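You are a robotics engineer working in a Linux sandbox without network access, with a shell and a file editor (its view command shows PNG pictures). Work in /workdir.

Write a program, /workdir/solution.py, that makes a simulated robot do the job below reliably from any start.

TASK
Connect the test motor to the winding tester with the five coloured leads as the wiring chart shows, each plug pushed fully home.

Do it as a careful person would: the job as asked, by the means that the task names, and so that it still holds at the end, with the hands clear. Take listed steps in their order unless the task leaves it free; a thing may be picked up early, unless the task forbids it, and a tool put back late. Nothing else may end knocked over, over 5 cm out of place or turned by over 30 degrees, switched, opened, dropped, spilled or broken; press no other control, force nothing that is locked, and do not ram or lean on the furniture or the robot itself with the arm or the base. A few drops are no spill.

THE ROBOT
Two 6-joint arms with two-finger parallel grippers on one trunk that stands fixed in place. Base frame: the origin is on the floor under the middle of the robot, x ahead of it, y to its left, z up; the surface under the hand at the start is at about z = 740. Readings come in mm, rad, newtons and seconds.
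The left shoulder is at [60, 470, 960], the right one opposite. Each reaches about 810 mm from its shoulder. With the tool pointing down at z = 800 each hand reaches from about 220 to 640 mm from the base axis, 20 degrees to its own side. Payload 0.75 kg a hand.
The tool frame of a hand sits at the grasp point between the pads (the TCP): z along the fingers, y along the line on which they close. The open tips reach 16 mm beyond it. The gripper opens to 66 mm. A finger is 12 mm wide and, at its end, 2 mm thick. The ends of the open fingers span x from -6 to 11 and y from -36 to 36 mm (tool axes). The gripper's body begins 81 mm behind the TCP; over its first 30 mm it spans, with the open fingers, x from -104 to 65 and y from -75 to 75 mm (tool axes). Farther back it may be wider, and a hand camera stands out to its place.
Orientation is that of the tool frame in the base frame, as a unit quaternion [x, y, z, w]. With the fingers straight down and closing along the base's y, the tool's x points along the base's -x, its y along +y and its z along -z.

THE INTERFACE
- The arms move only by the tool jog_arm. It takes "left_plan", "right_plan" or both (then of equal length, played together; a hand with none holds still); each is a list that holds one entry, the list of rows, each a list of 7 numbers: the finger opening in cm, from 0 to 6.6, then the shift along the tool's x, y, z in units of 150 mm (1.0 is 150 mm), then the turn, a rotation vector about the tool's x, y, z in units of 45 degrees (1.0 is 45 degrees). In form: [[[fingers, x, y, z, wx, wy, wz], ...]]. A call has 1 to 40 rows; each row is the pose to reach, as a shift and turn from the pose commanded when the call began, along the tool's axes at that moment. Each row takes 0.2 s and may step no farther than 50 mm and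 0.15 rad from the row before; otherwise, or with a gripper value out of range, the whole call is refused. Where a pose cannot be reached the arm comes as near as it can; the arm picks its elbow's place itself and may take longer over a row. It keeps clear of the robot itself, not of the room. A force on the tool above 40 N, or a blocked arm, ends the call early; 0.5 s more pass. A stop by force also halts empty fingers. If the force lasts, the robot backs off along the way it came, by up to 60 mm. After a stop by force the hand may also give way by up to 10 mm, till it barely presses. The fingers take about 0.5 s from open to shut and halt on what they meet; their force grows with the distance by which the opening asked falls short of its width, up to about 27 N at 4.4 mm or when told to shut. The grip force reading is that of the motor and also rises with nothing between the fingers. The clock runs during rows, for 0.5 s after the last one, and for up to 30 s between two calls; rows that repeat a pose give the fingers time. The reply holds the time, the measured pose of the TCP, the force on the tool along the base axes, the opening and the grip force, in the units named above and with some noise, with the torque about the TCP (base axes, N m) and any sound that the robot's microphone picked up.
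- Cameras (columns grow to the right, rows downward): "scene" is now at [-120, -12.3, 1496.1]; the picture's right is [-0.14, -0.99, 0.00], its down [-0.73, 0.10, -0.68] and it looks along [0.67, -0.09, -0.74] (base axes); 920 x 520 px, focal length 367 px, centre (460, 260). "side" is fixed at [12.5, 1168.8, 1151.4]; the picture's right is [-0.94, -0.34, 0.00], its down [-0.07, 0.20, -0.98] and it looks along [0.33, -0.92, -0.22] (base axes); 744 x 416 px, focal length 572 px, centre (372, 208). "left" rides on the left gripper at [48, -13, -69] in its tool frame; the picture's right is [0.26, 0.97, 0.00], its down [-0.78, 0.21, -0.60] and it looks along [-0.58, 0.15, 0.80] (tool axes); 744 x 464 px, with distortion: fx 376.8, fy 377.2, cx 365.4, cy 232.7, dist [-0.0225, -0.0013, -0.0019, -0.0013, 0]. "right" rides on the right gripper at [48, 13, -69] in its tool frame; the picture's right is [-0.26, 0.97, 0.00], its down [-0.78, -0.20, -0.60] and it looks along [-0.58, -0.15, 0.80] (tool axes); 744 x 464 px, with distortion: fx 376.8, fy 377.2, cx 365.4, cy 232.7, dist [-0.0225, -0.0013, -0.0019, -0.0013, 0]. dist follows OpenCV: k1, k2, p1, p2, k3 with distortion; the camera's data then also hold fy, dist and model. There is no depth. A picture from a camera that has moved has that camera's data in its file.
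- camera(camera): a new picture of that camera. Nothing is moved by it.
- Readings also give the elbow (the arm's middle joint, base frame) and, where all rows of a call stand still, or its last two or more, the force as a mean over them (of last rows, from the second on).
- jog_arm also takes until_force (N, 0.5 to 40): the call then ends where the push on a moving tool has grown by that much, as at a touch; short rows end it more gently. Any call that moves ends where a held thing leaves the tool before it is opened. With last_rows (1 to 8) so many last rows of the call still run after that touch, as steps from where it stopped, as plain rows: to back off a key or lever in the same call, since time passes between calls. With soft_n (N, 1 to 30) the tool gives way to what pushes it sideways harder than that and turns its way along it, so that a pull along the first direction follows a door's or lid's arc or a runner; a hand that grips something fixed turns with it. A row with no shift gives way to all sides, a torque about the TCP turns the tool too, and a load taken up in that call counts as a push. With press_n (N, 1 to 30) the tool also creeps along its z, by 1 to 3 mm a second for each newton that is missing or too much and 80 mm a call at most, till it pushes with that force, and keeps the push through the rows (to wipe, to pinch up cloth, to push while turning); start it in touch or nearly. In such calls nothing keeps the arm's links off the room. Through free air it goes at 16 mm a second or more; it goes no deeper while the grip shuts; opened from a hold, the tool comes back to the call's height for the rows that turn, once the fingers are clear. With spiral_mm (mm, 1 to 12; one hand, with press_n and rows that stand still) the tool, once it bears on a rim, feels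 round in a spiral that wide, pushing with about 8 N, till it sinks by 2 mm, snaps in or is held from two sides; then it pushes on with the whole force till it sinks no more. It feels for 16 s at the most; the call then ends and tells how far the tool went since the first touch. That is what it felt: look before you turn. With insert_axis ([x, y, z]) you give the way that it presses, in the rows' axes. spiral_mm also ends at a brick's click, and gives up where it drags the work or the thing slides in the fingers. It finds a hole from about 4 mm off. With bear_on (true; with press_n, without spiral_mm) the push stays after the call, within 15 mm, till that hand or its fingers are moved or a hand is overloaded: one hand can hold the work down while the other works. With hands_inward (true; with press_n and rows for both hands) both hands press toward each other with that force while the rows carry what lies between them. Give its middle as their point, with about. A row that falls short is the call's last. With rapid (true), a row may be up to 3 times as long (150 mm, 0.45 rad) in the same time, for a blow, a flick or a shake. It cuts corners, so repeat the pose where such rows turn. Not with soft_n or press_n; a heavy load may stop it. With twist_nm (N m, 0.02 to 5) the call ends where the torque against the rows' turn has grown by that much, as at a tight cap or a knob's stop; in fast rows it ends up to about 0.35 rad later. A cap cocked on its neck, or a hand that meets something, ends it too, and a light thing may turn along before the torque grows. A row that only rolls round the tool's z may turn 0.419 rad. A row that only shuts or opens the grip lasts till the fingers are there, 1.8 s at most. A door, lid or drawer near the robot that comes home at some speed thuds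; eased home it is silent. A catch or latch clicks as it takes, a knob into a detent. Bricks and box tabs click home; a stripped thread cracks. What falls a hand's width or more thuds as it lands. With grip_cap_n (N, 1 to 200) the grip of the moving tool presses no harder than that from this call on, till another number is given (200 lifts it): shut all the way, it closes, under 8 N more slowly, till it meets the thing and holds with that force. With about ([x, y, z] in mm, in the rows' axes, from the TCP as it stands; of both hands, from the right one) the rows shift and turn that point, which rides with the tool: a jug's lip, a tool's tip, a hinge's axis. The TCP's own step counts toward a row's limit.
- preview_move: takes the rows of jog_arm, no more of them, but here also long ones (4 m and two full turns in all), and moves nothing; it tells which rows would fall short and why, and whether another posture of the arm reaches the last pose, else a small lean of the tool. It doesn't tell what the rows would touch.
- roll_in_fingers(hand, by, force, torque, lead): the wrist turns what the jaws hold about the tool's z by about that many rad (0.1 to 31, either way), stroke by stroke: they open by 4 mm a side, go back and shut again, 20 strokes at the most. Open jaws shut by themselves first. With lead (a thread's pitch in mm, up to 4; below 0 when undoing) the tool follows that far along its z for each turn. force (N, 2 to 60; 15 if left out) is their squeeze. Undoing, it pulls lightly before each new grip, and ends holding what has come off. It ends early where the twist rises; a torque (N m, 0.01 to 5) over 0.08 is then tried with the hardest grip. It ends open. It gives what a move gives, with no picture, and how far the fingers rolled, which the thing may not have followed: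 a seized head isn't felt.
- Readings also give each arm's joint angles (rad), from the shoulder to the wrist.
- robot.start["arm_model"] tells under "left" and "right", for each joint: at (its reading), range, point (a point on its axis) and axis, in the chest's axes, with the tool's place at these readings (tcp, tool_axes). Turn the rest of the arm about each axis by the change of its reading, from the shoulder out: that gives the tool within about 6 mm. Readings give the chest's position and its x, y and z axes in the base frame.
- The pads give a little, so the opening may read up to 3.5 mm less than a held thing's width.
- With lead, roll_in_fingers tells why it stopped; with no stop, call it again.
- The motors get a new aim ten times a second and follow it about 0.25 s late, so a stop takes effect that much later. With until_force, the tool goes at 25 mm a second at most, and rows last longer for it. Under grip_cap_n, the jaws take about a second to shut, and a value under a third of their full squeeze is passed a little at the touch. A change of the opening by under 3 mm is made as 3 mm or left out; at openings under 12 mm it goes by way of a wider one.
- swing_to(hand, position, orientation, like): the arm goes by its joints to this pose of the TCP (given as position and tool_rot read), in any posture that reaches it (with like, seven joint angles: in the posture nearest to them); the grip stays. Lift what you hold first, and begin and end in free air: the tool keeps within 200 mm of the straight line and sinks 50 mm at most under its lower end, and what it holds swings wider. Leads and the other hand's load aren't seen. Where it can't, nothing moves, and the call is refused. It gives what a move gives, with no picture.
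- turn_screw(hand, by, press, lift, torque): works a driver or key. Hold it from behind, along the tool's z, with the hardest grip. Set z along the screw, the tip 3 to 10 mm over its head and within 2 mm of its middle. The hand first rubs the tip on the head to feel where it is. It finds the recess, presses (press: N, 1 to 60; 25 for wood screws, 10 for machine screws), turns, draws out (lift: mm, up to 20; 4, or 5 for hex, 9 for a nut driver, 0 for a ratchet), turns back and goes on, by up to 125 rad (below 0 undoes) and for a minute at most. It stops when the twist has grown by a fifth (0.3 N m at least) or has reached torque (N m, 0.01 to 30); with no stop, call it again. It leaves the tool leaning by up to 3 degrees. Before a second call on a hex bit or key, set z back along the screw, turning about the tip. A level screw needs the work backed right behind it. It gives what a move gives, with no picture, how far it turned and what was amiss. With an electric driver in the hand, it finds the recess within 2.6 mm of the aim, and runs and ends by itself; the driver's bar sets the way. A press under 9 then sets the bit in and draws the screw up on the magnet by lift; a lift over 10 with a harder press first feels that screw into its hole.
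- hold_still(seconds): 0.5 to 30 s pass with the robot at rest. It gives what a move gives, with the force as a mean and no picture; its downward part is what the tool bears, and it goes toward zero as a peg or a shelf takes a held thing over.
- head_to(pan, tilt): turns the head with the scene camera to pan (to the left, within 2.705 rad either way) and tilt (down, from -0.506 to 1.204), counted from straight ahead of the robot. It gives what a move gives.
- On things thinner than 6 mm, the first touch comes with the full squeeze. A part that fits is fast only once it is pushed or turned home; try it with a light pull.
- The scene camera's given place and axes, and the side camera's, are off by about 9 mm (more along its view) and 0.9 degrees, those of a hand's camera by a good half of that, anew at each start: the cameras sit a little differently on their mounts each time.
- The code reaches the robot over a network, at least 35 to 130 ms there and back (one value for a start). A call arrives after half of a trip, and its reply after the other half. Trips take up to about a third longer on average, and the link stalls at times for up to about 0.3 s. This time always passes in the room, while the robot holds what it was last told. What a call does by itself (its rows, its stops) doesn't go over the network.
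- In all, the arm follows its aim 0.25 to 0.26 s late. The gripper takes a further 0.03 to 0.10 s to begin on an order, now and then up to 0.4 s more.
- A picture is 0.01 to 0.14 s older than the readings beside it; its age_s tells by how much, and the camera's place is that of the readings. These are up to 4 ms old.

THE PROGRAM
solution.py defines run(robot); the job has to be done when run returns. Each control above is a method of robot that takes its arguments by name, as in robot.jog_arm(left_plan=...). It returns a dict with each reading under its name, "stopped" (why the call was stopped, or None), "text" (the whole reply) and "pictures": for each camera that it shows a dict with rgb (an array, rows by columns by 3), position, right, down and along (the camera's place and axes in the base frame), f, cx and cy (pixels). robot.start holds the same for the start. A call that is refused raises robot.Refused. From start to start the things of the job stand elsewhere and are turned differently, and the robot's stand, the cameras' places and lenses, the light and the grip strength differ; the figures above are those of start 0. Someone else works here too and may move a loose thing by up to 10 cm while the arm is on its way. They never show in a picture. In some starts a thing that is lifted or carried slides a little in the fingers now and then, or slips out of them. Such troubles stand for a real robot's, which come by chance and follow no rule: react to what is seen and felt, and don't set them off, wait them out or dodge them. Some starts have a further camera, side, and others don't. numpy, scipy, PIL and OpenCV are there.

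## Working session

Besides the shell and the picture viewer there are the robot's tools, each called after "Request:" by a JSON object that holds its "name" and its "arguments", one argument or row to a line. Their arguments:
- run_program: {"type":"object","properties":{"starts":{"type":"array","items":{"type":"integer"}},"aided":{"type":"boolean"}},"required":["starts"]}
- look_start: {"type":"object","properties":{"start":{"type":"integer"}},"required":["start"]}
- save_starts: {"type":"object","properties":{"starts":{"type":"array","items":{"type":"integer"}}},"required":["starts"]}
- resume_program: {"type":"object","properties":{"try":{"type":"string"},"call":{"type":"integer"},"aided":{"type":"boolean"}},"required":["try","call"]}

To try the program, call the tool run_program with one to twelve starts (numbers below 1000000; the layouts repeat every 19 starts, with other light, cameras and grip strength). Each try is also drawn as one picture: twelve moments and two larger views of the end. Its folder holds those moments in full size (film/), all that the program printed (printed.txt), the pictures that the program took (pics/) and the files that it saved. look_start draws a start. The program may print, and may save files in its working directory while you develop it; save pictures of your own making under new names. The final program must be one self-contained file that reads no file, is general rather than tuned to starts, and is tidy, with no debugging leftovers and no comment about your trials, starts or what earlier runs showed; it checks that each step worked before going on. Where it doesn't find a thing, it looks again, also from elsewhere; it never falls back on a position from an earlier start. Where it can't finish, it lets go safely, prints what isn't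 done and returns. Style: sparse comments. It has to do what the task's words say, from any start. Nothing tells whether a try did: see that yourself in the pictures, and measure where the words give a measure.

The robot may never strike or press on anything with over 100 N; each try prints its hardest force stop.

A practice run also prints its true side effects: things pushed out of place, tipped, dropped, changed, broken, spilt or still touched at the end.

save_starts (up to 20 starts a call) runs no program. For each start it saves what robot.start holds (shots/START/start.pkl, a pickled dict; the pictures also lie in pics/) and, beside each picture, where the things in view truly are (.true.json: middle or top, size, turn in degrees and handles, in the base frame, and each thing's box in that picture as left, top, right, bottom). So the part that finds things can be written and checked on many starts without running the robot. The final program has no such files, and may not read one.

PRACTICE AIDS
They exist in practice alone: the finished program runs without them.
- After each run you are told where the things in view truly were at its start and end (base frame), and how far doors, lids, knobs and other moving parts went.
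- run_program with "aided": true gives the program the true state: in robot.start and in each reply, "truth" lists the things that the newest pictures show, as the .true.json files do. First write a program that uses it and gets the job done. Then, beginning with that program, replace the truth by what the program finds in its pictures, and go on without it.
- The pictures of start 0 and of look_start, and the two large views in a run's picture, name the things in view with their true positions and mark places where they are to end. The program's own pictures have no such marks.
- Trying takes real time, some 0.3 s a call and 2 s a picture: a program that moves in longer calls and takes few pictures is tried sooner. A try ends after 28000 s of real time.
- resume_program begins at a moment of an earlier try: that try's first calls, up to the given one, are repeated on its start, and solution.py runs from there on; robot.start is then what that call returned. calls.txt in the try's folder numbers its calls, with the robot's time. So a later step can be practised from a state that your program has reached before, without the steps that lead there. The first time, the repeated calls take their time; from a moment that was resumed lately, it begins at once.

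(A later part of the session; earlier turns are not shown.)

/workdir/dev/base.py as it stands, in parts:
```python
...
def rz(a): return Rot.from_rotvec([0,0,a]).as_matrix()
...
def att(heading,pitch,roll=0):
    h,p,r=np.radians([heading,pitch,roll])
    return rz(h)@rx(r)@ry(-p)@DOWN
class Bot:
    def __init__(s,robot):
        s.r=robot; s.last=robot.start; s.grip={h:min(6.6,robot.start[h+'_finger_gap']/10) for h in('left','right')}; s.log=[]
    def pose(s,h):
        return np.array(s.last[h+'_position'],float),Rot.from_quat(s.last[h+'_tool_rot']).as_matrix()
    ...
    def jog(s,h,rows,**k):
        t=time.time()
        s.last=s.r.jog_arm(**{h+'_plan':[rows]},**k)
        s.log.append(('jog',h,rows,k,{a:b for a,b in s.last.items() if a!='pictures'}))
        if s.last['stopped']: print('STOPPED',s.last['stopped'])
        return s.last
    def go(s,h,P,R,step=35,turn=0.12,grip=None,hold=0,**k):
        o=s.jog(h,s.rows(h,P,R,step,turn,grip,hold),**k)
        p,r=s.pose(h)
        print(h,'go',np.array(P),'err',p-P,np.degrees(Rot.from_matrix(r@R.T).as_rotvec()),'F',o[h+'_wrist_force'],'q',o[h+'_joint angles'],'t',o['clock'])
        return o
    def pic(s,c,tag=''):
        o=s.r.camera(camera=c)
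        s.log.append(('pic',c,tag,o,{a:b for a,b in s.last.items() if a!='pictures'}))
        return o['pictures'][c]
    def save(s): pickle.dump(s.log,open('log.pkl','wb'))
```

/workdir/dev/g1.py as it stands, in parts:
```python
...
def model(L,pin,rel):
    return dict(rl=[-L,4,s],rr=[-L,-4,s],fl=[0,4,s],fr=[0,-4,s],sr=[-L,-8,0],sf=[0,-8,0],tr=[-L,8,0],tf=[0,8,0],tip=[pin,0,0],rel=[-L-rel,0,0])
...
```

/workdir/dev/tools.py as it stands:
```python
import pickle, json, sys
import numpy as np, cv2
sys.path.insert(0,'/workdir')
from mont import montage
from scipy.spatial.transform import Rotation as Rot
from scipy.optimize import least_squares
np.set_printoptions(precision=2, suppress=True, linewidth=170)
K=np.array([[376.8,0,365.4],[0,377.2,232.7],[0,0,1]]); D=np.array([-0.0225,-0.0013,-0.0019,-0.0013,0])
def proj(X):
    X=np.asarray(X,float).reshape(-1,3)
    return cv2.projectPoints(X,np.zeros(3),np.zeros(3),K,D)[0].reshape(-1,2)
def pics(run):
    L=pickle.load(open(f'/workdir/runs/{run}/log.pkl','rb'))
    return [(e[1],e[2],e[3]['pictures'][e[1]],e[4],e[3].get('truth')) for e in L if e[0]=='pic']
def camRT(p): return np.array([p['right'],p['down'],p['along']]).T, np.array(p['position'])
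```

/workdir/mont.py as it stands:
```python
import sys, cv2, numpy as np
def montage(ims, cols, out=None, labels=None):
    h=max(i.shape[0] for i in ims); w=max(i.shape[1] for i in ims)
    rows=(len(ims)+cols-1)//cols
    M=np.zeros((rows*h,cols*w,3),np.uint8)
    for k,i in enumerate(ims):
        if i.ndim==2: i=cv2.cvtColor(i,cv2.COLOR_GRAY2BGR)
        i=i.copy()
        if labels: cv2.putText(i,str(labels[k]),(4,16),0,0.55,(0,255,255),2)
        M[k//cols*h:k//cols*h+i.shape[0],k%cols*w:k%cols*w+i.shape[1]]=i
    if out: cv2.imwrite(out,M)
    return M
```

```bash
cd /workdir; mkdir -p src
cat > src/a_geom.py <<'E'
import numpy as np
import cv2
from scipy.optimize import least_squares
from scipy.spatial.transform import Rotation


def unit(v):
    v = np.asarray(v, float)
    return v / np.maximum(np.linalg.norm(v, axis=-1, keepdims=True), 1e-9)


def frame(position=(0, 0, 0), axes=None):
    T = np.eye(4)
    T[:3, 3] = position
    if axes is not None:
        T[:3, :3] = axes
    return T


def turn(vector):
    return frame(axes=Rotation.from_rotvec(vector).as_matrix())


def yawed(position, yaw):
    return frame(position) @ turn([0, 0, yaw])


def twist(x):
    """Pose from a shift (mm) and a rotation vector (rad)."""
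    return frame(x[:3]) @ turn(x[3:6])


def untwist(T):
    return np.r_[T[:3, 3], Rotation.from_matrix(T[:3, :3]).as_rotvec()]


def inv(T):
    return frame(-T[:3, :3].T @ T[:3, 3], T[:3, :3].T)


def apply(T, points):
    return np.asarray(points, float) @ T[:3, :3].T + T[:3, 3]


def heading(T):
    return float(np.arctan2(T[1, 0], T[0, 0]))


def wrap(angle):
    return (angle + np.pi) % (2 * np.pi) - np.pi


def lookup(image, uv):
    """Bilinear samples of an image at an array of pixel positions."""
    flat = np.asarray(uv, np.float32).reshape(-1, 2)
    count = len(flat)
    flat = np.concatenate([flat, np.zeros((-count % 1024, 2), np.float32)]).reshape(-1, 1024, 2)
    out = cv2.remap(image, flat, None, cv2.INTER_LINEAR, borderMode=cv2.BORDER_REPLICATE)
    return out.reshape(-1, *image.shape[2:])[:count].reshape(*np.shape(uv)[:-1], *image.shape[2:])


class Shot:
    """A picture and its lens."""

    def __init__(self, data):
        self.image = cv2.GaussianBlur(np.asarray(data["rgb"], np.float32), (0, 0), 0.6)
        self.height, self.width = self.image.shape[:2]
        self.focal = np.array([data["f"], data.get("fy", data["f"])], float)
        self.centre = np.array([data["cx"], data["cy"]], float)
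        self.dist = np.asarray(data.get("dist", np.zeros(5)), float)
        axes = np.array([data["right"], data["down"], data["along"]], float).T
        self.pose = frame(data["position"], Rotation.from_matrix(axes).as_matrix())

    def project(self, points):
        depth = np.maximum(points[..., 2], 5.0)
        x, y = np.clip(points[..., 0] / depth, -2, 2), np.clip(points[..., 1] / depth, -2, 2)
        k1, k2, p1, p2, k3 = self.dist
        r2 = x * x + y * y
        gain = 1 + r2 * (k1 + r2 * (k2 + r2 * k3))
        u = x * gain + 2 * p1 * x * y + p2 * (r2 + 2 * x * x)
        v = y * gain + 2 * p2 * x * y + p1 * (r2 + 2 * y * y)
        return np.stack([u, v], -1) * self.focal + self.centre

    def see(self, points):
        return self.project(apply(inv(self.pose), points))

    def inside(self, uv, margin=3):
        return ((uv >= margin) & (uv <= np.array([self.width, self.height]) - 1 - margin)).all(-1)
E
cat > dev/g5.py <<'E'
# plug dimensions from hand-initialised edge fit
from tools import *
exec(open('../src/a_geom.py').read())
P=pics('002_start0')
def solid(X,d):
    L,pin,rel,r0,r1,rp,R=d
    x=X[...,0]; rad=np.hypot(X[...,1],X[...,2])
    a=np.radians([30,90,150]); hexd=np.abs(X[...,1,None]*np.cos(a)+X[...,2,None]*np.sin(a)).max(-1)
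    return ((x<-.1)&(x>-L+.1)&(hexd<R*.866-.1))|((x<=-L)&(x>-L-rel)&(rad<r0+(r1-r0)*(-L-x)/rel-.1))|((x>=0)&(x<pin-1)&(rad<rp-.1))
def segs(e,d):
    L,pin,rel,r0,r1,rp,R=d
    a=np.radians(np.arange(7)*60); V=np.c_[0*a,R*np.cos(a),R*np.sin(a)]
    S=[]
    for k in range(6):
        S+=[(V[k],V[k]-[L,0,0],8),(V[k],V[k+1],3),(V[k]-[L,0,0],V[k+1]-[L,0,0],3)]
    ph=np.arctan2(e[2],e[1]); rho=np.hypot(e[1],e[2])
    for (xa,ra,xb,rb) in((-L,r0,-L-rel,r1),(0,rp,pin-rp,rp)):
        re=ra+(rb-ra)*(e[0]-xa)/(xb-xa); da=np.arccos(np.clip(re/rho,-1,1))
        for s in(-1,1):
            u=np.array([0,np.cos(ph+s*da),np.sin(ph+s*da)]); S.append(([xa,0,0]+ra*u,[xb,0,0]+rb*u,6))
    c=np.array([pin-rp,0,0]); w=unit(c-e); ax=unit([1,0,0]-w*w[0]); b=np.cross(w,ax)
    for t in np.radians([-50,-25,0,25,50]):
        q=c+rp*(ax*np.cos(t)+b*np.sin(t)); tt=-ax*np.sin(t)+b*np.cos(t); S.append((q-.1*tt,q+.1*tt,1))
    for t in np.radians(np.arange(-60,61,30)):
        u=np.array([0,np.cos(ph+t),np.sin(ph+t)]); q=[-L-rel,0,0]+r1*u; tt=np.cross([1,0,0],u); S.append((q-.1*tt,q+.1*tt,1))
    X=np.concatenate([np.array(a)+np.outer((np.arange(n)+.5)/n,np.array(b)-a) for a,b,n in S]); T=np.concatenate([np.tile(unit(np.array(b)-a),(n,1)) for a,b,n in S])
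    return X,T
def fit(sh,T,d,free):
    for reach in(12,8,5,3,3,2,2):
        e=inv(T)[:3,3]; X,Tn=segs(e,d)
        vis=~solid(X[:,None]+unit(e-X)[:,None]*np.arange(.6,50,.6)[:,None],d).any(1)
        uv=sh.project(apply(T,X)); t=unit(sh.project(apply(T,X+.1*Tn))-uv); n=np.c_[-t[:,1],t[:,0]]
        vis&=sh.inside(uv)
        s=np.arange(-reach,reach+.01,.25)
        g=np.linalg.norm(lookup(sh.image,uv[:,None]+n[:,None]*(s+1)[:,None])-lookup(sh.image,uv[:,None]+n[:,None]*(s-1)[:,None]),axis=-1)
        k=(np.minimum(g,40+.1*g)*np.exp(-.5*(s/reach)**2)).argmax(1); vis&=(g[np.arange(len(k)),k]>7)&(k>0)&(k<len(s)-1)
        tg=uv+n*s[k][:,None]
        def f(x):
            TT=T@twist(x); dd=d+free*x[6:]*(reach<6)
            return np.r_[((sh.project(apply(TT,segs(e,dd)[0]))-tg)*n).sum(1)[vis],x[6:]*.05,x[3:6]*(30 if reach>6 else 0)]
        r=least_squares(f,np.zeros(13),loss='cauchy',f_scale=reach/5); T=T@twist(r.x); d=d+free*r.x[6:]*(reach<6)
    return T,d,uv[vis],tg[vis],np.median(np.abs(r.fun))
ims=[]
for k,c,px in((10,[303,278],(600,110)),(10,[370,300],(365,125)),(10,[443,317],(150,110)),(9,[303,278],(565,112)),(9,[370,300],(370,108)),(1,[477,257],(704,203))):
    sh=Shot(P[k][2]); T=inv(sh.pose)@yawed([c[0],c[1]+15,747],np.pi/2)
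    z=T[2,3]; best=None
    for dz in(-8,0,8):
      for du in(-8,0,8):
       for dv in(-8,0,8):
        TT=T.copy(); TT[:3,3]=np.r_[(np.array(px)+[du,dv]-sh.centre)/sh.focal,1]*(z+dz)
        o=fit(sh,TT,np.array([34,18,12,5,3.3,2,8.]),np.array([1,1,1,1,1,1,0]))
        sc=(np.linalg.norm(o[2]-o[3],axis=1)<.6).sum()
        if best is None or sc>best[0]: best=(sc,o)
    T,d,uv,tg,m=best[1]; W=sh.pose@T
    print(best[0],len(uv),d,m,W[:3,3],W[:3,0])
    x0,y0=(uv.mean(0)-[90,70]).clip(0).astype(int); im=cv2.resize(P[k][2]['rgb'][y0:y0+160,x0:x0+180,::-1],None,fx=2.6,fy=2.6)
    for q in uv: cv2.circle(im,tuple(((q-[x0,y0]+.5)*2.6).astype(int)),1,(255,255,0),-1)
    ims.append(im)
montage(ims,3,'../view/a.png')
E
cd dev; time python3 g5.py
```

```text
54 62 [35.39 15.96  9.36  4.69  2.04  1.02  8.  ] 0.12876390823161094 [300.58 298.38 739.19] [0.24 0.95 0.19]
58 64 [34.86 19.87 13.32  4.39  3.38  1.27  8.  ] 0.05541433189910156 [368.83 317.06 743.52] [-0.    1.   -0.02]
55 59 [30.11 19.97 14.36  3.47  4.48  1.68  8.  ] 0.04256320925756614 [442.31 332.72 746.58] [ 0.08  1.   -0.04]
65 65 [33.47 17.84 10.54  4.83  2.64  1.01  8.  ] 0.06805718656495391 [302.98 296.22 740.76] [0.08 1.   0.03]
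57 60 [36.53 21.96 12.17  4.26  3.62  1.24  8.  ] 0.10394672912696046 [369.14 317.71 742.25] [-0.01  1.   -0.08]
67 80 [27.34 13.33 11.08  5.4   4.56  1.46  8.  ] 0.19960514210823907 [463.8  240.45 760.14] [-0.13  0.98  0.14]
real	2m56.178s
user	2m54.736s
sys	0m0.106s
```

View /workdir/view/a.png

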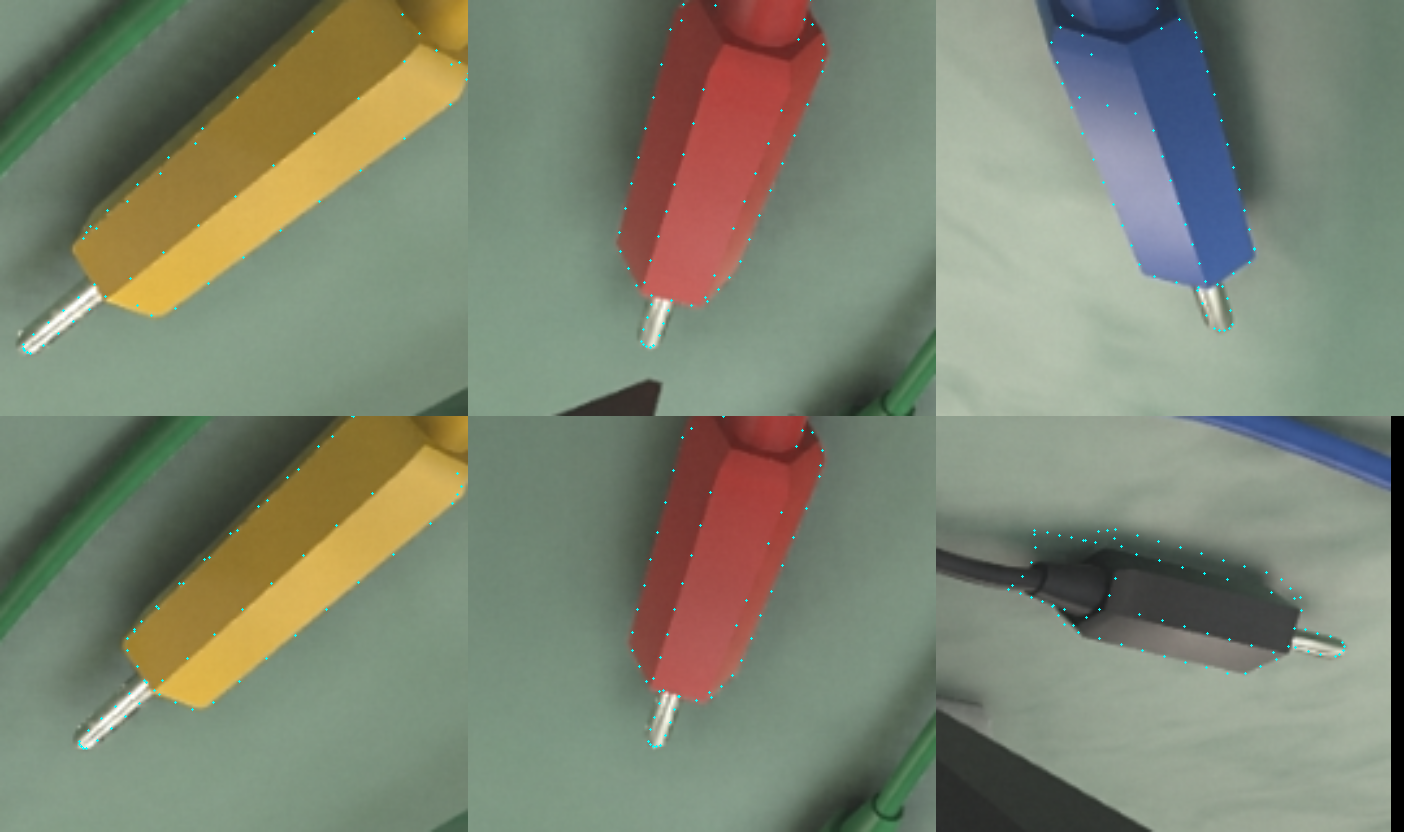

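```bash
cd /workdir; cat > dev/e2.py <<'E'
def run(robot):
    b=Bot(robot)
    try:
        b.go('left',[300,280,900],att(0,0))
        for P,a in (([345,285,790],(0,-15,0)),([415,305,790],(0,-15,0)),([470,265,790],(0,0,0))):
            b.go('left',P,att(*a)); b.pic('left')
        b.go('left',[372,260,830],att(90,30),grip=30); b.pic('left')
        b.go('left',[373.7,280,780],att(90,30));b.go('left',[373.7,280,780],att(90,30)); b.pic('left')
        b.go('left',[373.7,288.7,765],att(90,30),step=5); b.pic('left')
        for k in range(5):
            p,R=b.pose('left'); d=R.T@np.array([0,0,-2.5])/150
            o=b.jog('left',[[3.0,*d,0,0,0]]*3); print('down',o['left_position'],o['left_wrist_force'])
        b.pic('left')
        o=b.jog('left',[[0,0,0,0,0,0,0]]*4); print(o['text'])
        b.pic('left')
        p,R=b.pose('left')
        b.go('left',p+[0,0,50],R,grip=0,step=15); b.pic('left')
        b.go('left',[400,70,830],att(0,30),step=20); b.pic('left'); b.pic('side'); b.pic('scene')
        b.go('right',[400,-150,900],att(90,30)); b.pic('right')
        b.go('right',[400,-45,855],att(90,30)); b.pic('right')
        b.go('right',[400,-150,900],att(90,30))
        for P in ([440,214,850],[470,214,830],[480,214,800]):
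            b.go('left',P,att(0,30));b.go('left',P,att(0,30)); b.pic('left')
    finally:
        b.save()
E
cat dev/base.py dev/e2.py > solution.py
```

```text
(no output)
```

Request:
{"name": "run_program", "arguments": {
  "starts": [0],
  "aided": true
}}

```text
start 0: the program ran to its end; ended at 37 s after 42 calls; force stops 0; side effects: wt red lead a is still touched; picture: runs/003_start0/film.png
truly, at the start (base frame, mm): red test lead middle [371.0, -21.0, 743.0]; red plug middle [370.0, 300.0, 747.0], turned 0.0 degrees; red plug middle [373.0, -341.0, 747.0], turned 0.0 degrees; yellow test lead middle [284.0, -42.0, 743.0]; yellow plug middle [303.0, 278.0, 747.0], turned -4.0 degrees; yellow plug middle [264.0, -362.0, 747.0], turned -4.0 degrees; blue test lead middle [429.0, -3.0, 743.0]; blue plug middle [443.0, 317.0, 747.0], turned -2.0 degrees; blue plug middle [416.0, -323.0, 747.0], turned -2.0 degrees; black test lead middle [489.0, -63.0, 743.0]; black plug middle [477.0, 257.0, 747.0], turned 2.0 degrees; black plug middle [500.0, -384.0, 747.0], turned 2.0 degrees; green test lead middle [329.0, 46.0, 743.0]; green plug middle [329.0, 367.0, 747.0], turned 0.0 degrees; green plug middle [328.0, -274.0, 747.0], turned 0.0 degrees; test motor middle [636.0, -187.0, 810.0], turned -95.0 degrees
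truly, at the end (base frame, mm): red test lead middle [369.0, -9.0, 750.0]; red plug middle [489.0, 219.0, 788.0], turned -89.0 degrees; red plug middle [367.0, -325.0, 747.0], turned 4.0 degrees; yellow test lead middle [284.0, -42.0, 743.0]; yellow plug middle [303.0, 278.0, 747.0], turned -4.0 degrees; yellow plug middle [264.0, -362.0, 747.0], turned -4.0 degrees; blue test lead middle [429.0, -3.0, 743.0]; blue plug middle [443.0, 317.0, 747.0], turned -2.0 degrees; blue plug middle [416.0, -323.0, 747.0], turned -2.0 degrees; black test lead middle [489.0, -63.0, 743.0]; black plug middle [477.0, 257.0, 747.0], turned 2.0 degrees; black plug middle [500.0, -384.0, 747.0], turned 2.0 degrees; green test lead middle [321.0, 46.0, 743.0]; green plug middle [329.0, 366.0, 747.0], turned 0.0 degrees; green plug middle [328.0, -274.0, 747.0], turned 0.0 degrees; winding tester middle [626.0, 151.0, 802.0], turned -84.0 degrees
own [374.9, 290.0, 758.5] [-4.0, -0.3, 17.5]
clock: 19.6
left_position: [378.2, 289.9, 758.3]
left_tool_rot: [-0.68, 0.686, 0.179, 0.186]
left_wrist_force: [-0.9, -0.1, 15.0]
left_mean force: [-1.18, 0.13, 15.07]
left_wrist_torque: [-0.04, -0.15, -0.05]
left_finger_gap: 14.6
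left_grip_force: 26.9
left_joint angles: [0.724, 0.654, 0.0, 1.792, -0.443, 1.093, 2.571]
left_elbow: [232.0, 318.0, 1161.9]
right_position: [374.3, -185.3, 1016.7]
right_tool_rot: [-0.003, 1.0, -0.006, -0.007]
right_wrist_force: [1.1, -0.4, 0.1]
right_mean force: [-0.03, 0.21, 0.13]
right_wrist_torque: [-0.04, 0.01, -0.01]
right_finger_gap: 65.9
right_grip_force: 0.1
right_joint angles: [0.737, 0.237, 0.0, 1.403, 0.0, 1.518, 0.73]
right_elbow: [155.3, -384.1, 1238.0]
left joints allow a turn about the tool's z of: [5.585, -0.349]
chest position: [-0.2, 0.2, 959.8]
chest axes: [[1.0, 0.0, 0.0002], [0.0, 1.0, 0.0002], [-0.0002, -0.0002, 1.0]]
head pan, tilt: [-0.14, 0.829]
left go [378.2 289.9 808.3] err [ -5.    3.3 -15.6] [0.6  1.48 0.4 ] F [2.5, -2.0, -1.6] q [0.721, 0.572, 0.0, 1.799, -0.41, 1.185, 2.52] t 21.0
left go [400  70 830] err [3.7 7.1 5.7] [ 0.51 -0.16  1.2 ] F [-1.1, 4.4, 1.0] q [1.021, 0.59, 0.0, 1.573, -0.648, 0.813, 1.454] t 24.4
right go [ 400 -150  900] err [-1.9  1.1  2.2] [-0.26 -0.26  0.02] F [-1.7, -0.8, 0.1] q [0.581, 0.302, 0.0, 1.805, 0.599, 0.824, -1.361] t 28.0
right go [400 -45 855] err [ 0.2 -2.5 -0.2] [0.08 0.31 0.42] F [-1.7, -2.7, 0.8] q [0.756, 0.569, 0.0, 1.536, 0.574, 0.75, -1.19] t 29.4
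right go [ 400 -150  900] err [ 1.9  4.1 -8.2] [-0.24  0.43 -0.05] F [2.8, 2.1, -0.3] q [0.579, 0.337, 0.0, 1.789, 0.611, 0.817, -1.368] t 30.8
left go [440 214 850] err [-2.2 -4.8 -7.1] [ 0.14  0.45 -0.08] F [2.4, -2.6, -1.8] q [0.752, 0.36, 0.0, 1.957, -0.707, 0.546, 1.311] t 32.3
left go [440 214 850] err [-0.7 -2.   0.2] [ 0.07  0.34 -0.69] F [2.4, -2.8, -0.9] q [0.742, 0.339, 0.0, 1.958, -0.686, 0.548, 1.269] t 33.3
left go [470 214 830] err [-1.2  4.6  6.4] [-0.47 -0.38 -0.01] F [-2.3, 1.8, -0.4] q [0.682, 0.412, 0.0, 1.899, -0.702, 0.504, 1.25] t 34.3
left go [470 214 830] err [3.2 2.9 0.5] [ 0.19 -0.16  0.17] F [-2.0, 3.1, 0.5] q [0.682, 0.44, 0.0, 1.873, -0.707, 0.515, 1.253] t 35.1
left go [480 214 800] err [-3.8 -2.5  0.3] [ 0.06  0.34 -0.22] F [-2.9, 1.5, 0.9] q [0.682, 0.524, 0.0, 1.854, -0.766, 0.466, 1.321] t 35.9
left go [480 214 800] err [ 0.  -1.7 -1.5] [-0.08 -0.13 -0.14] F [-2.1, 0.7, 0.9] q [0.677, 0.532, 0.0, 1.848, -0.78, 0.457, 1.332] t 36.8
```

```bash
cd /workdir/dev; grep -E '^(down|left go)' ../runs/003_start0/printed.txt | head -13 | cut -c1-110; python3 -c "
from tools import *
P=pics('003_start0')
print([(i,p[0]) for i,p in enumerate(P)])
n=[6,7,8,13,14,16]
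montage([P[k][2]['rgb'][...,::-1] for k in n],2,'../view/a.png',n)
"
```

```text
left go [300 280 900] err [ 0.8 -5.   1.1] [-0.11  0.34  0.  ] F [2.2, -1.9, -0.4] q [0.677, -0.01, 0.0, 2.143
left go [345 285 790] err [-2.5  1.5  2.6] [-0.36 -0.52 -0.07] F [-2.5, 0.2, -0.1] q [0.503, 0.424, 0.0, 1.983
left go [415 305 790] err [ 0.  -1.2 -1.7] [-0.18  0.29  0.37] F [-2.2, 1.3, 0.4] q [0.386, 0.579, 0.0, 1.709,
left go [470 265 790] err [-0.5  3.5 -2.3] [ 0.    0.46 -0.34] F [-2.0, 1.1, 1.5] q [0.456, 0.613, 0.0, 1.618,
left go [372 260 830] err [2.4 0.8 0.1] [ 0.08 -0.35 -0.26] F [-1.4, 2.3, 0.7] q [0.78, 0.532, 0.0, 1.703, -0.
left go [373.7 280.  780. ] err [ 0.9 -8.3  4.7] [-0.26 -0.88 -0.15] F [0.6, -1.1, 0.8] q [0.761, 0.607, 0.0, 
left go [373.7 280.  780. ] err [ 0.   0.1 -0.5] [-0.08 -0.2   0.45] F [0.5, -0.9, 1.0] q [0.745, 0.613, 0.0, 
left go [373.7 288.7 765. ] err [ 1.   0.4 -1. ] [ 0.08  0.28 -0.09] F [0.3, -0.9, 1.1] q [0.728, 0.641, 0.0, 
down [374.4, 289.3, 761.2] [0.4, -0.5, 0.8]
down [374.0, 289.9, 759.1] [-0.2, 0.1, 0.9]
down [374.3, 290.0, 758.7] [-2.7, -0.6, 6.7]
down [374.5, 290.0, 758.6] [-2.8, -1.1, 10.4]
down [374.9, 290.0, 758.5] [-4.0, -0.3, 17.5]
[(0, 'left'), (1, 'left'), (2, 'left'), (3, 'left'), (4, 'left'), (5, 'left'), (6, 'left'), (7, 'left'), (8, 'left'), (9, 'left'), (10, 'side'), (11, 'scene'), (12, 'right'), (13, 'right'), (14, 'left'), (15, 'left'), (16, 'left')]
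```

View /workdir/view/a.png

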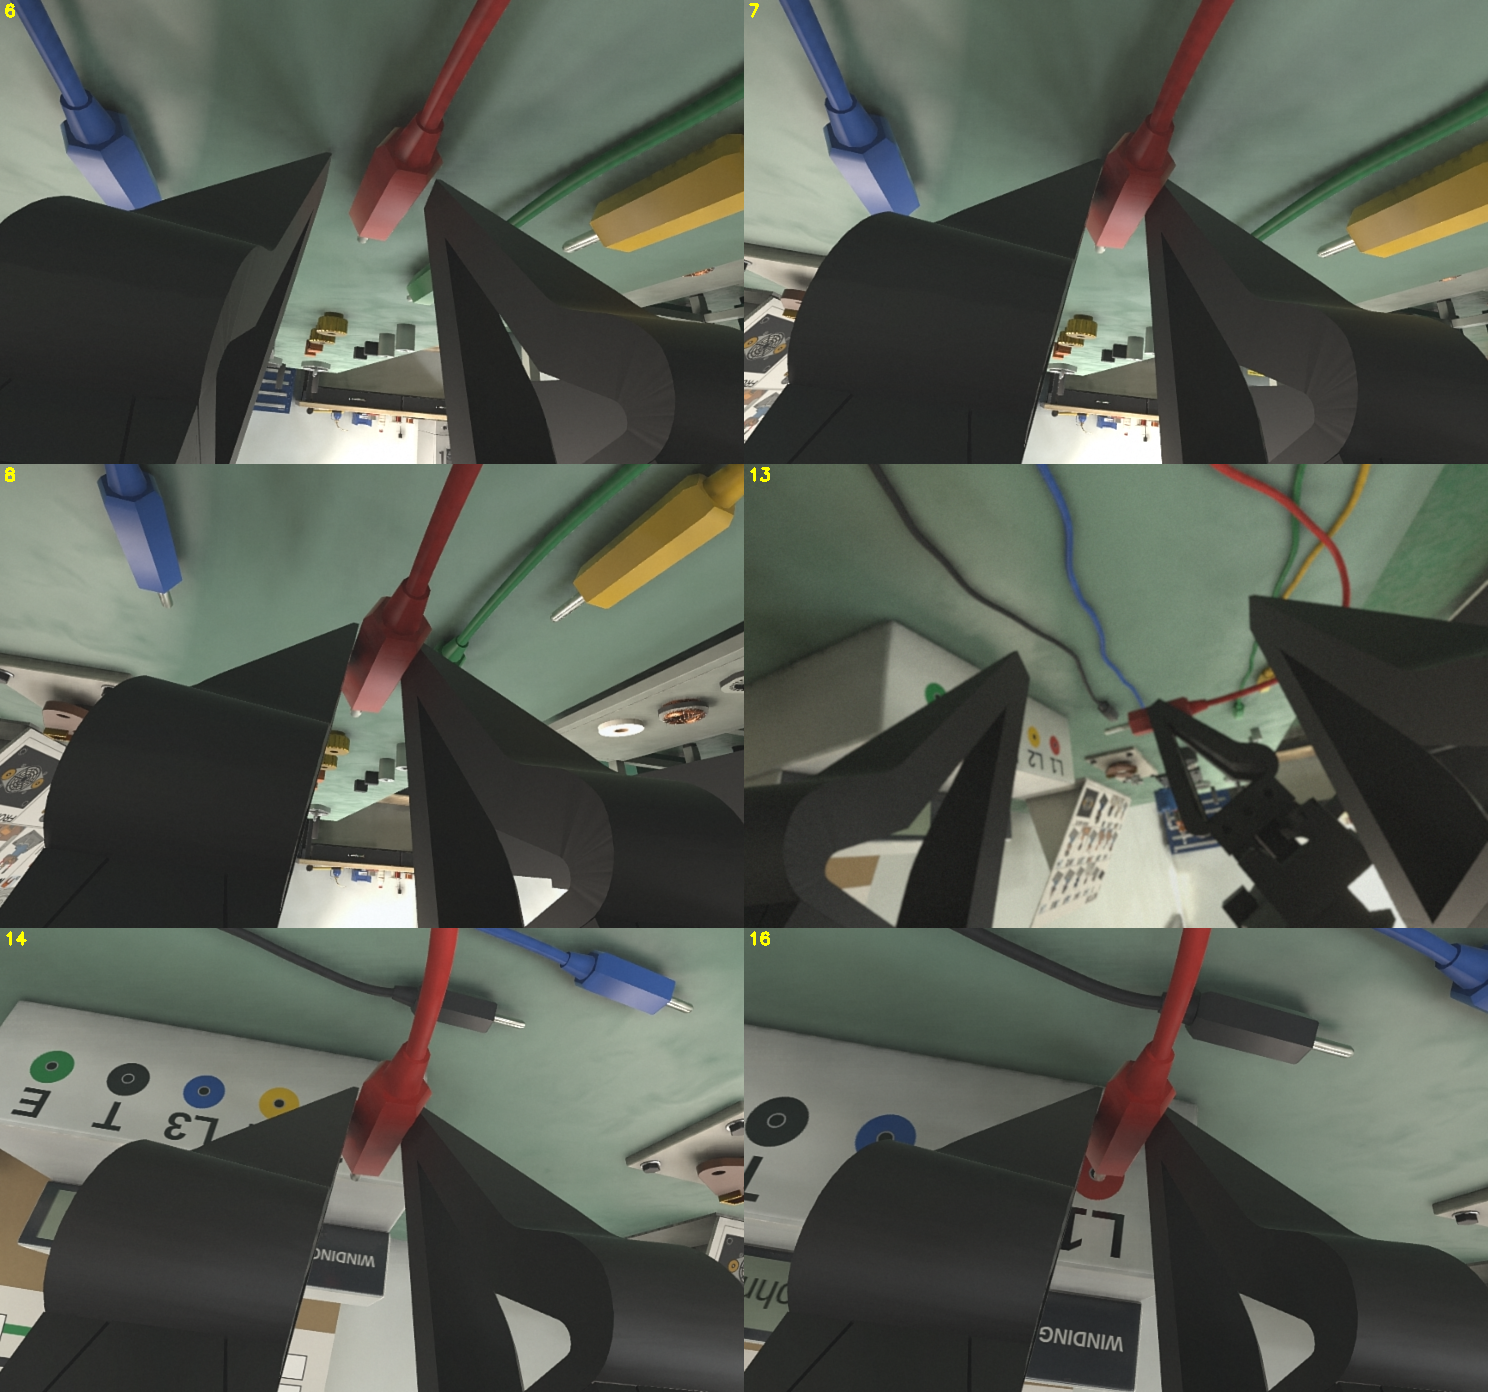

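```bash
cd /workdir; tail -3 runs/003_start0/calls.txt; cat > dev/e3.py <<'E'
def run(robot):
    b=Bot(robot); b.grip['left']=0
    if 'left_position' not in b.last: b.last=robot.hold_still(seconds=0.5)
    def plug(tag):
        o=robot.camera(camera='left'); b.log.append(('pic','left',tag,o,{a:c for a,c in b.last.items() if a!='pictures'}))
        t=[t for t in o['truth'] if t['name']=='red plug' and t['centre'][1]>0][0]
        print(tag,t['centre'],t['yaw'],t['tilt'],t['foot_top_z']); return np.array(t['centre']),t
    def rel(d,n=1,hold=0,**k):
        p,R=b.pose('left'); d=R.T@np.array(d,float)/150
        o=b.jog('left',[[0,*(d*(i+1)/n),0,0,0] for i in range(n)]+[[0,*d,0,0,0]]*hold,**k)
        print('  ',o['left_position'],o['left_tool_rot'],o['left_wrist_force'],o['left_wrist_torque'],o['left_finger_gap'],[l for l in o['text'].split('\n') if not l.startswith(('left','right','chest','head','clock'))])
    a=np.array([np.cos(.105),np.sin(.105),0]); S=np.array([533.1,221.7,780])
    try:
        c,t=plug('start')
        p,R=b.pose('left'); b.go('left',p,rz(np.radians(5))@R)
        for k in range(3):
            c,t=plug('servo'); rel(S-a*38-c)
        for k in range(20):
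            rel(a*2)
            if k%2: plug('push')
            if np.linalg.norm(b.last['left_wrist_force'])>32: break
        plug('end')
        for k in range(20):
            rel(-a*2)
            if k%3==2: plug('pull')
    finally:
        b.save()
E
python3 - <<'E'
s=open('/workdir/dev/base.py').read()
s=s.replace("s.r=robot; s.last=robot.start; s.grip={h:min(6.6,robot.start[h+'_finger_gap']/10)","s.r=robot; s.last=robot.start if 'left_position' in robot.start else robot.hold_still(seconds=0.5); s.grip={h:min(6.6,s.last[h+'_finger_gap']/10)")
open('/workdir/dev/base.py','w').write(s)
E
cat dev/base.py dev/e3.py > solution.py
```

```text
40 35.9 s jog_arm
41 36.8 s jog_arm
42 36.8 s camera
```

Request:
{"name": "resume_program", "arguments": {
  "try": "runs/003_start0",
  "call": 41,
  "aided": true
}}

```text
start 0: the program ran to its end; ended at 71 s after 65 calls; force stops 0; side effects: wt red lead a is still touched; picture: runs/004_start0/film.png
truly, at the start (base frame, mm): red test lead middle [371.0, -21.0, 743.0]; red plug middle [370.0, 300.0, 747.0], turned 0.0 degrees; red plug middle [373.0, -341.0, 747.0], turned 0.0 degrees; yellow test lead middle [284.0, -42.0, 743.0]; yellow plug middle [303.0, 278.0, 747.0], turned -4.0 degrees; yellow plug middle [264.0, -362.0, 747.0], turned -4.0 degrees; blue test lead middle [429.0, -3.0, 743.0]; blue plug middle [443.0, 317.0, 747.0], turned -2.0 degrees; blue plug middle [416.0, -323.0, 747.0], turned -2.0 degrees; black test lead middle [489.0, -63.0, 743.0]; black plug middle [477.0, 257.0, 747.0], turned 2.0 degrees; black plug middle [500.0, -384.0, 747.0], turned 2.0 degrees; green test lead middle [329.0, 46.0, 743.0]; green plug middle [329.0, 367.0, 747.0], turned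 0.0 degrees; green plug middle [328.0, -274.0, 747.0], turned 0.0 degrees; test motor middle [636.0, -187.0, 810.0], turned -95.0 degrees
truly, at the end (base frame, mm): red test lead middle [368.0, -11.0, 745.0]; red plug middle [493.0, 216.0, 777.0], turned -101.0 degrees; red plug middle [367.0, -325.0, 747.0], turned 4.0 degrees; yellow test lead middle [284.0, -42.0, 743.0]; yellow plug middle [303.0, 278.0, 747.0], turned -4.0 degrees; yellow plug middle [264.0, -362.0, 747.0], turned -4.0 degrees; blue test lead middle [430.0, -3.0, 743.0]; blue plug middle [443.0, 317.0, 747.0], turned -2.0 degrees; blue plug middle [416.0, -324.0, 747.0], turned -2.0 degrees; black test lead middle [489.0, -63.0, 743.0]; black plug middle [477.0, 257.0, 747.0], turned 2.0 degrees; black plug middle [500.0, -384.0, 747.0], turned 2.0 degrees; green test lead middle [321.0, 46.0, 743.0]; green plug middle [329.0, 366.0, 747.0], turned 0.0 degrees; green plug middle [328.0, -274.0, 747.0], turned 0.0 degrees; winding tester middle [626.0, 151.0, 802.0], turned -84.0 degrees
.4] [-0.038, 0.971, 0.02, 0.237] [-18.8, 7.0, -1.7] [-0.08, 0.02, 0.16] 13.0 []
push [505.0, 211.0, 768.0] -99.0 116 [744.0, 791.0]
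end [505.0, 211.0, 768.0] -99.0 116 [744.0, 791.0]
   [501.3, 203.6, 774.4] [-0.039, 0.971, 0.021, 0.236] [-17.0, 4.4, -2.7] [-0.03, 0.01, 0.17] 13.0 []
   [501.3, 203.6, 774.3] [-0.038, 0.971, 0.021, 0.237] [-13.8, 2.5, -3.4] [0.01, 0.1, 0.15] 13.0 []
   [501.4, 203.5, 774.3] [-0.041, 0.97, 0.019, 0.237] [-12.5, 1.1, -4.2] [0.05, 0.1, 0.16] 12.8 []
pull [505.0, 211.0, 768.0] -99.0 117 [744.0, 791.0]
   [501.5, 203.5, 774.1] [-0.041, 0.97, 0.02, 0.24] [-9.6, -0.6, -2.9] [0.04, 0.06, 0.16] 12.8 []
   [501.6, 203.6, 773.9] [-0.04, 0.969, 0.019, 0.241] [-8.6, -0.5, -2.9] [0.06, 0.06, 0.14] 12.8 []
   [501.6, 203.7, 773.7] [-0.037, 0.969, 0.019, 0.243] [-5.3, -1.3, -2.7] [0.05, 0.04, 0.09] 12.8 []
pull [506.0, 211.0, 767.0] -100.0 118 [743.0, 791.0]
   [501.5, 203.7, 773.6] [-0.037, 0.969, 0.018, 0.244] [-2.6, -2.8, -4.2] [0.01, 0.04, 0.05] 12.8 []
   [501.4, 203.9, 774.6] [-0.036, 0.968, 0.017, 0.247] [-0.3, -4.4, -4.9] [0.08, 0.13, -0.02] 12.8 []
   [501.2, 204.4, 775.9] [-0.037, 0.968, 0.016, 0.249] [0.6, -4.5, -4.9] [0.06, 0.09, -0.04] 12.8 []
pull [506.0, 211.0, 769.0] -101.0 119 [745.0, 794.0]
   [501.0, 204.8, 778.8] [-0.038, 0.967, 0.014, 0.252] [1.3, -3.1, -2.4] [0.02, 0.1, -0.01] 12.8 []
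   [500.8, 205.3, 780.7] [-0.039, 0.966, 0.014, 0.254] [2.9, -3.2, -2.7] [0.06, 0.02, -0.01] 12.8 []
   [501.0, 205.6, 781.6] [-0.04, 0.966, 0.014, 0.255] [1.5, -2.8, -2.4] [0.0, 0.0, 0.0] 12.8 []
pull [505.0, 213.0, 775.0] -101.0 120 [750.0, 800.0]
   [500.1, 206.7, 781.8] [-0.041, 0.966, 0.014, 0.255] [3.4, -2.1, -1.9] [0.01, 0.05, 0.04] 12.8 []
   [499.0, 208.2, 781.5] [-0.042, 0.966, 0.014, 0.256] [3.0, -2.1, -1.8] [0.0, 0.07, 0.02] 12.8 []
   [497.4, 209.4, 782.8] [-0.044, 0.966, 0.015, 0.256] [3.1, -2.1, -2.5] [0.03, 0.01, -0.01] 12.8 []
pull [502.0, 217.0, 776.0] -101.0 120 [751.0, 801.0]
   [496.1, 209.4, 783.0] [-0.045, 0.966, 0.014, 0.256] [3.2, -1.6, -2.0] [0.06, 0.03, 0.0] 12.8 []
   [493.4, 208.8, 783.2] [-0.045, 0.966, 0.014, 0.256] [2.7, -2.1, -1.6] [-0.01, 0.06, 0.0] 12.8 []
   [491.9, 208.3, 783.3] [-0.045, 0.966, 0.014, 0.256] [3.8, -2.1, -1.9] [0.04, 0.02, 0.02] 12.8 []
pull [496.0, 216.0, 777.0] -101.0 120 [752.0, 802.0]
   [489.6, 207.8, 783.6] [-0.045, 0.966, 0.014, 0.256] [3.7, -2.6, -1.8] [-0.02, 0.02, 0.0] 12.8 []
   [488.4, 208.4, 783.9] [-0.045, 0.966, 0.015, 0.256] [3.7, -3.0, -1.2] [0.05, 0.03, 0.01] 12.8 []
```

```bash
cd /workdir/dev; head -42 ../runs/004_start0/printed.txt | cut -c1-130
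```

```text
start [489.0, 219.0, 788.0] -89.0 92 [779.0, 796.0]
left go [480.  211.9 798.5] err [3.7 4.3 0.5] [-0.18 -0.17  0.53] F [-2.1, 2.1, 1.4] q [0.682, 0.545, 0.0, 1.822, -0.791, 0.515, 1
servo [492.0, 224.0, 788.0] -83.0 92 [780.0, 797.0]
   [486.1, 210.9, 790.9] [-0.045, 0.965, 0.011, 0.26] [-1.3, 1.4, 0.9] [0.02, 0.0, -0.03] 14.6 []
servo [494.0, 219.0, 780.0] -83.0 92 [771.0, 789.0]
   [488.5, 209.0, 791.4] [-0.048, 0.964, 0.01, 0.26] [-1.7, 2.4, 1.0] [-0.02, 0.01, 0.01] 14.6 []
servo [497.0, 217.0, 781.0] -83.0 92 [772.0, 790.0]
   [489.1, 208.4, 792.2] [-0.046, 0.964, 0.009, 0.262] [0.0, 0.9, 1.1] [0.02, 0.0, 0.02] 14.6 []
   [489.0, 208.3, 792.1] [-0.046, 0.964, 0.008, 0.262] [-1.2, 0.8, 0.6] [0.04, -0.02, 0.02] 14.6 []
   [488.3, 208.1, 791.8] [-0.045, 0.964, 0.009, 0.26] [-2.2, 1.5, 2.1] [-0.01, -0.03, 0.01] 14.6 []
push [497.0, 216.0, 781.0] -83.0 92 [772.0, 789.0]
   [489.9, 206.6, 790.6] [-0.045, 0.964, 0.009, 0.26] [-2.9, 2.4, 1.7] [-0.05, 0.01, 0.0] 14.6 []
   [491.2, 205.2, 791.1] [-0.043, 0.964, 0.008, 0.261] [-2.4, 2.1, 0.6] [-0.07, 0.01, 0.0] 14.6 []
push [500.0, 213.0, 780.0] -84.0 92 [771.0, 789.0]
   [493.1, 204.6, 790.6] [-0.042, 0.965, 0.007, 0.26] [-3.1, 2.1, 0.7] [-0.06, -0.01, -0.03] 14.6 []
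   [493.3, 204.5, 790.4] [-0.042, 0.965, 0.008, 0.26] [-4.3, 2.2, 2.2] [-0.02, 0.0, 0.05] 14.6 []
push [502.0, 212.0, 780.0] -84.0 92 [771.0, 788.0]
   [493.7, 204.3, 790.3] [-0.042, 0.965, 0.009, 0.258] [-7.8, 4.2, 4.0] [0.0, -0.16, 0.03] 14.6 []
   [493.8, 204.0, 788.8] [-0.041, 0.966, 0.01, 0.256] [-8.1, 3.2, 2.9] [0.02, -0.08, 0.07] 14.6 []
push [502.0, 212.0, 778.0] -84.0 94 [768.0, 788.0]
   [494.1, 203.9, 787.7] [-0.041, 0.966, 0.011, 0.253] [-9.3, 3.9, 2.4] [-0.01, -0.05, 0.09] 14.4 []
   [494.8, 204.2, 786.0] [-0.04, 0.967, 0.012, 0.252] [-10.7, 4.0, 1.3] [-0.03, -0.05, 0.13] 13.0 []
push [502.0, 211.0, 778.0] -89.0 98 [763.0, 792.0]
   [495.0, 204.1, 786.0] [-0.041, 0.967, 0.012, 0.252] [-12.3, 4.9, 3.3] [-0.04, -0.06, 0.11] 12.8 []
   [495.3, 203.7, 784.6] [-0.04, 0.967, 0.013, 0.25] [-13.9, 4.4, 3.8] [-0.05, -0.11, 0.13] 12.8 []
push [502.0, 211.0, 777.0] -89.0 99 [762.0, 792.0]
   [496.2, 203.7, 782.4] [-0.04, 0.968, 0.015, 0.248] [-14.4, 6.1, 2.2] [-0.03, -0.04, 0.13] 13.0 []
   [497.0, 203.7, 781.0] [-0.04, 0.968, 0.016, 0.246] [-15.2, 5.4, 1.5] [-0.03, -0.07, 0.13] 13.0 []
push [503.0, 211.0, 773.0] -92.0 105 [755.0, 791.0]
   [497.6, 203.8, 779.4] [-0.039, 0.969, 0.017, 0.244] [-15.5, 6.0, 0.8] [-0.02, -0.08, 0.16] 13.0 []
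   [498.2, 203.8, 778.7] [-0.039, 0.969, 0.018, 0.243] [-16.1, 5.5, -0.2] [-0.05, -0.09, 0.16] 13.0 []
push [504.0, 211.0, 771.0] -94.0 108 [752.0, 791.0]
   [499.0, 203.7, 777.3] [-0.04, 0.97, 0.019, 0.241] [-17.2, 6.1, -0.8] [-0.07, -0.05, 0.16] 13.0 []
   [499.5, 203.8, 776.7] [-0.038, 0.97, 0.019, 0.24] [-18.5, 6.2, -0.2] [-0.02, -0.02, 0.12] 13.0 []
push [504.0, 211.0, 770.0] -96.0 112 [748.0, 791.0]
   [500.2, 203.8, 775.6] [-0.038, 0.97, 0.02, 0.238] [-18.3, 6.4, -1.7] [-0.06, -0.02, 0.14] 13.0 []
   [501.2, 203.7, 774.4] [-0.038, 0.971, 0.02, 0.237] [-18.8, 7.0, -1.7] [-0.08, 0.02, 0.16] 13.0 []
push [505.0, 211.0, 768.0] -99.0 116 [744.0, 791.0]
end [505.0, 211.0, 768.0] -99.0 116 [744.0, 791.0]
   [501.3, 203.6, 774.4] [-0.039, 0.971, 0.021, 0.236] [-17.0, 4.4, -2.7] [-0.03, 0.01, 0.17] 13.0 []
   [501.3, 203.6, 774.3] [-0.038, 0.971, 0.021, 0.237] [-13.8, 2.5, -3.4] [0.01, 0.1, 0.15] 13.0 []
   [501.4, 203.5, 774.3] [-0.041, 0.97, 0.019, 0.237] [-12.5, 1.1, -4.2] [0.05, 0.1, 0.16] 12.8 []
```

```bash
cd /workdir
cat > src/b_kin.py <<'E'
JOINTS = [0, 1, 3, 4, 5, 6]


class Kinematics:
    """The six moving joints of one arm."""

    def __init__(self, model, chest):
        self.zero = np.array(model["at"], float)[JOINTS]
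        self.limits = np.array(model["range"], float)[JOINTS]
        self.points = apply(chest, np.array(model["point"], float)[JOINTS])
        self.axes = unit(np.array(model["axis"], float)[JOINTS] @ chest[:3, :3].T)
        tool = Rotation.from_matrix(np.array(model["tool_axes"], float).T).as_matrix()
        self.home = chest @ frame(model["tcp"], tool)

    def chain(self, q):
        """Tool pose, and a point and the axis of each joint."""
        turns = Rotation.from_rotvec(self.axes * (q - self.zero)[:, None]).as_matrix()
        R, p = np.eye(3), np.zeros(3)
        points, axes = np.zeros((6, 3)), np.zeros((6, 3))
        for j in range(6):
            points[j], axes[j] = R @ self.points[j] + p, R @ self.axes[j]
            R = R @ turns[j]
            p = points[j] - R @ self.points[j]
        return frame(p, R) @ self.home, points, axes

    def pose(self, q):
        return self.chain(q)[0]

    def jacobian(self, q):
        T, points, axes = self.chain(q)
        return T, np.vstack([np.cross(axes, T[:3, 3] - points).T, axes.T])

    def solve(self, goal, q, rounds=30):
        """Joints for a pose, found from q onward, and how far they miss it (mm)."""
        q = np.array(q, float)
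        weight = np.array([1, 1, 1, 200, 200, 200.0])
        for _ in range(rounds):
            T, J = self.jacobian(q)
            spin = Rotation.from_matrix(goal[:3, :3] @ T[:3, :3].T).as_rotvec()
            miss = np.r_[goal[:3, 3] - T[:3, 3], spin] * weight
            if np.linalg.norm(miss) < 0.01:
                break
            J = J * weight[:, None]
            step = np.linalg.solve(J.T @ J + 4 * np.eye(6), J.T @ miss)
            q = np.clip(q + step / max(1, np.abs(step).max() / 0.4), *self.limits.T)
        return q, float(np.linalg.norm(miss))
E
cat > dev/e4.py <<'E'
def run(robot):
    b=Bot(robot); st=robot.start
    kin={h:Kinematics(st['arm_model'][h],frame([0,0,960])) for h in('left','right')}
    tr={t['name']:t for t in st.get('truth',[])}
    try:
        b.go('left',[420,170,860],att(0,30)); b.go('right',[420,-170,860],att(0,30))
        b.go('left',[430,170,820],att(0,30)); b.go('right',[430,-170,820],att(0,30))
        qc={h:np.array(b.last[h+'_joint angles'])[JOINTS] for h in kin}
        q0={h:qc[h].copy() for h in kin}
        def cmd(dq,hold=0,pic=False):
            plans={}
            for h in kin:
                qn=q0[h]+dq; x=untwist(inv(kin[h].pose(qc[h]))@kin[h].pose(qn)); qc[h]=qn
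                plans[h+'_plan']=[[[6.6,*map(float,x[:3]/150),*map(float,x[3:]/(np.pi/4))]]*(1+hold)]
            b.last=robot.jog_arm(**plans)
            b.log.append(('q',{h:qc[h].copy() for h in kin},{a:c for a,c in b.last.items() if a!='pictures'}))
            if pic: b.pic('left'); b.pic('right')
        sg=np.array([1,1,-1,1,1,1.])
        for k,v in enumerate(list(np.arange(0,8))+list(np.arange(8,-8,-1))+list(np.arange(-8,9))): cmd(sg*v*0.004,pic=k%3==0)
        for v in (-8,8,-8,0,8,0): 
            cmd(sg*v*0.004); cmd(sg*v*0.004); cmd(sg*v*0.004,hold=10,pic=True)
        rng=np.random.default_rng(0)
        for k in range(20): cmd(rng.uniform(-.025,.025,6),pic=k%2==0)
    finally:
        b.log.append(('start',{a:c for a,c in st.items() if a!='pictures'}))
        b.save()
E
cat dev/base.py src/a_geom.py src/b_kin.py dev/e4.py > solution.py
```

```text
(no output)
```

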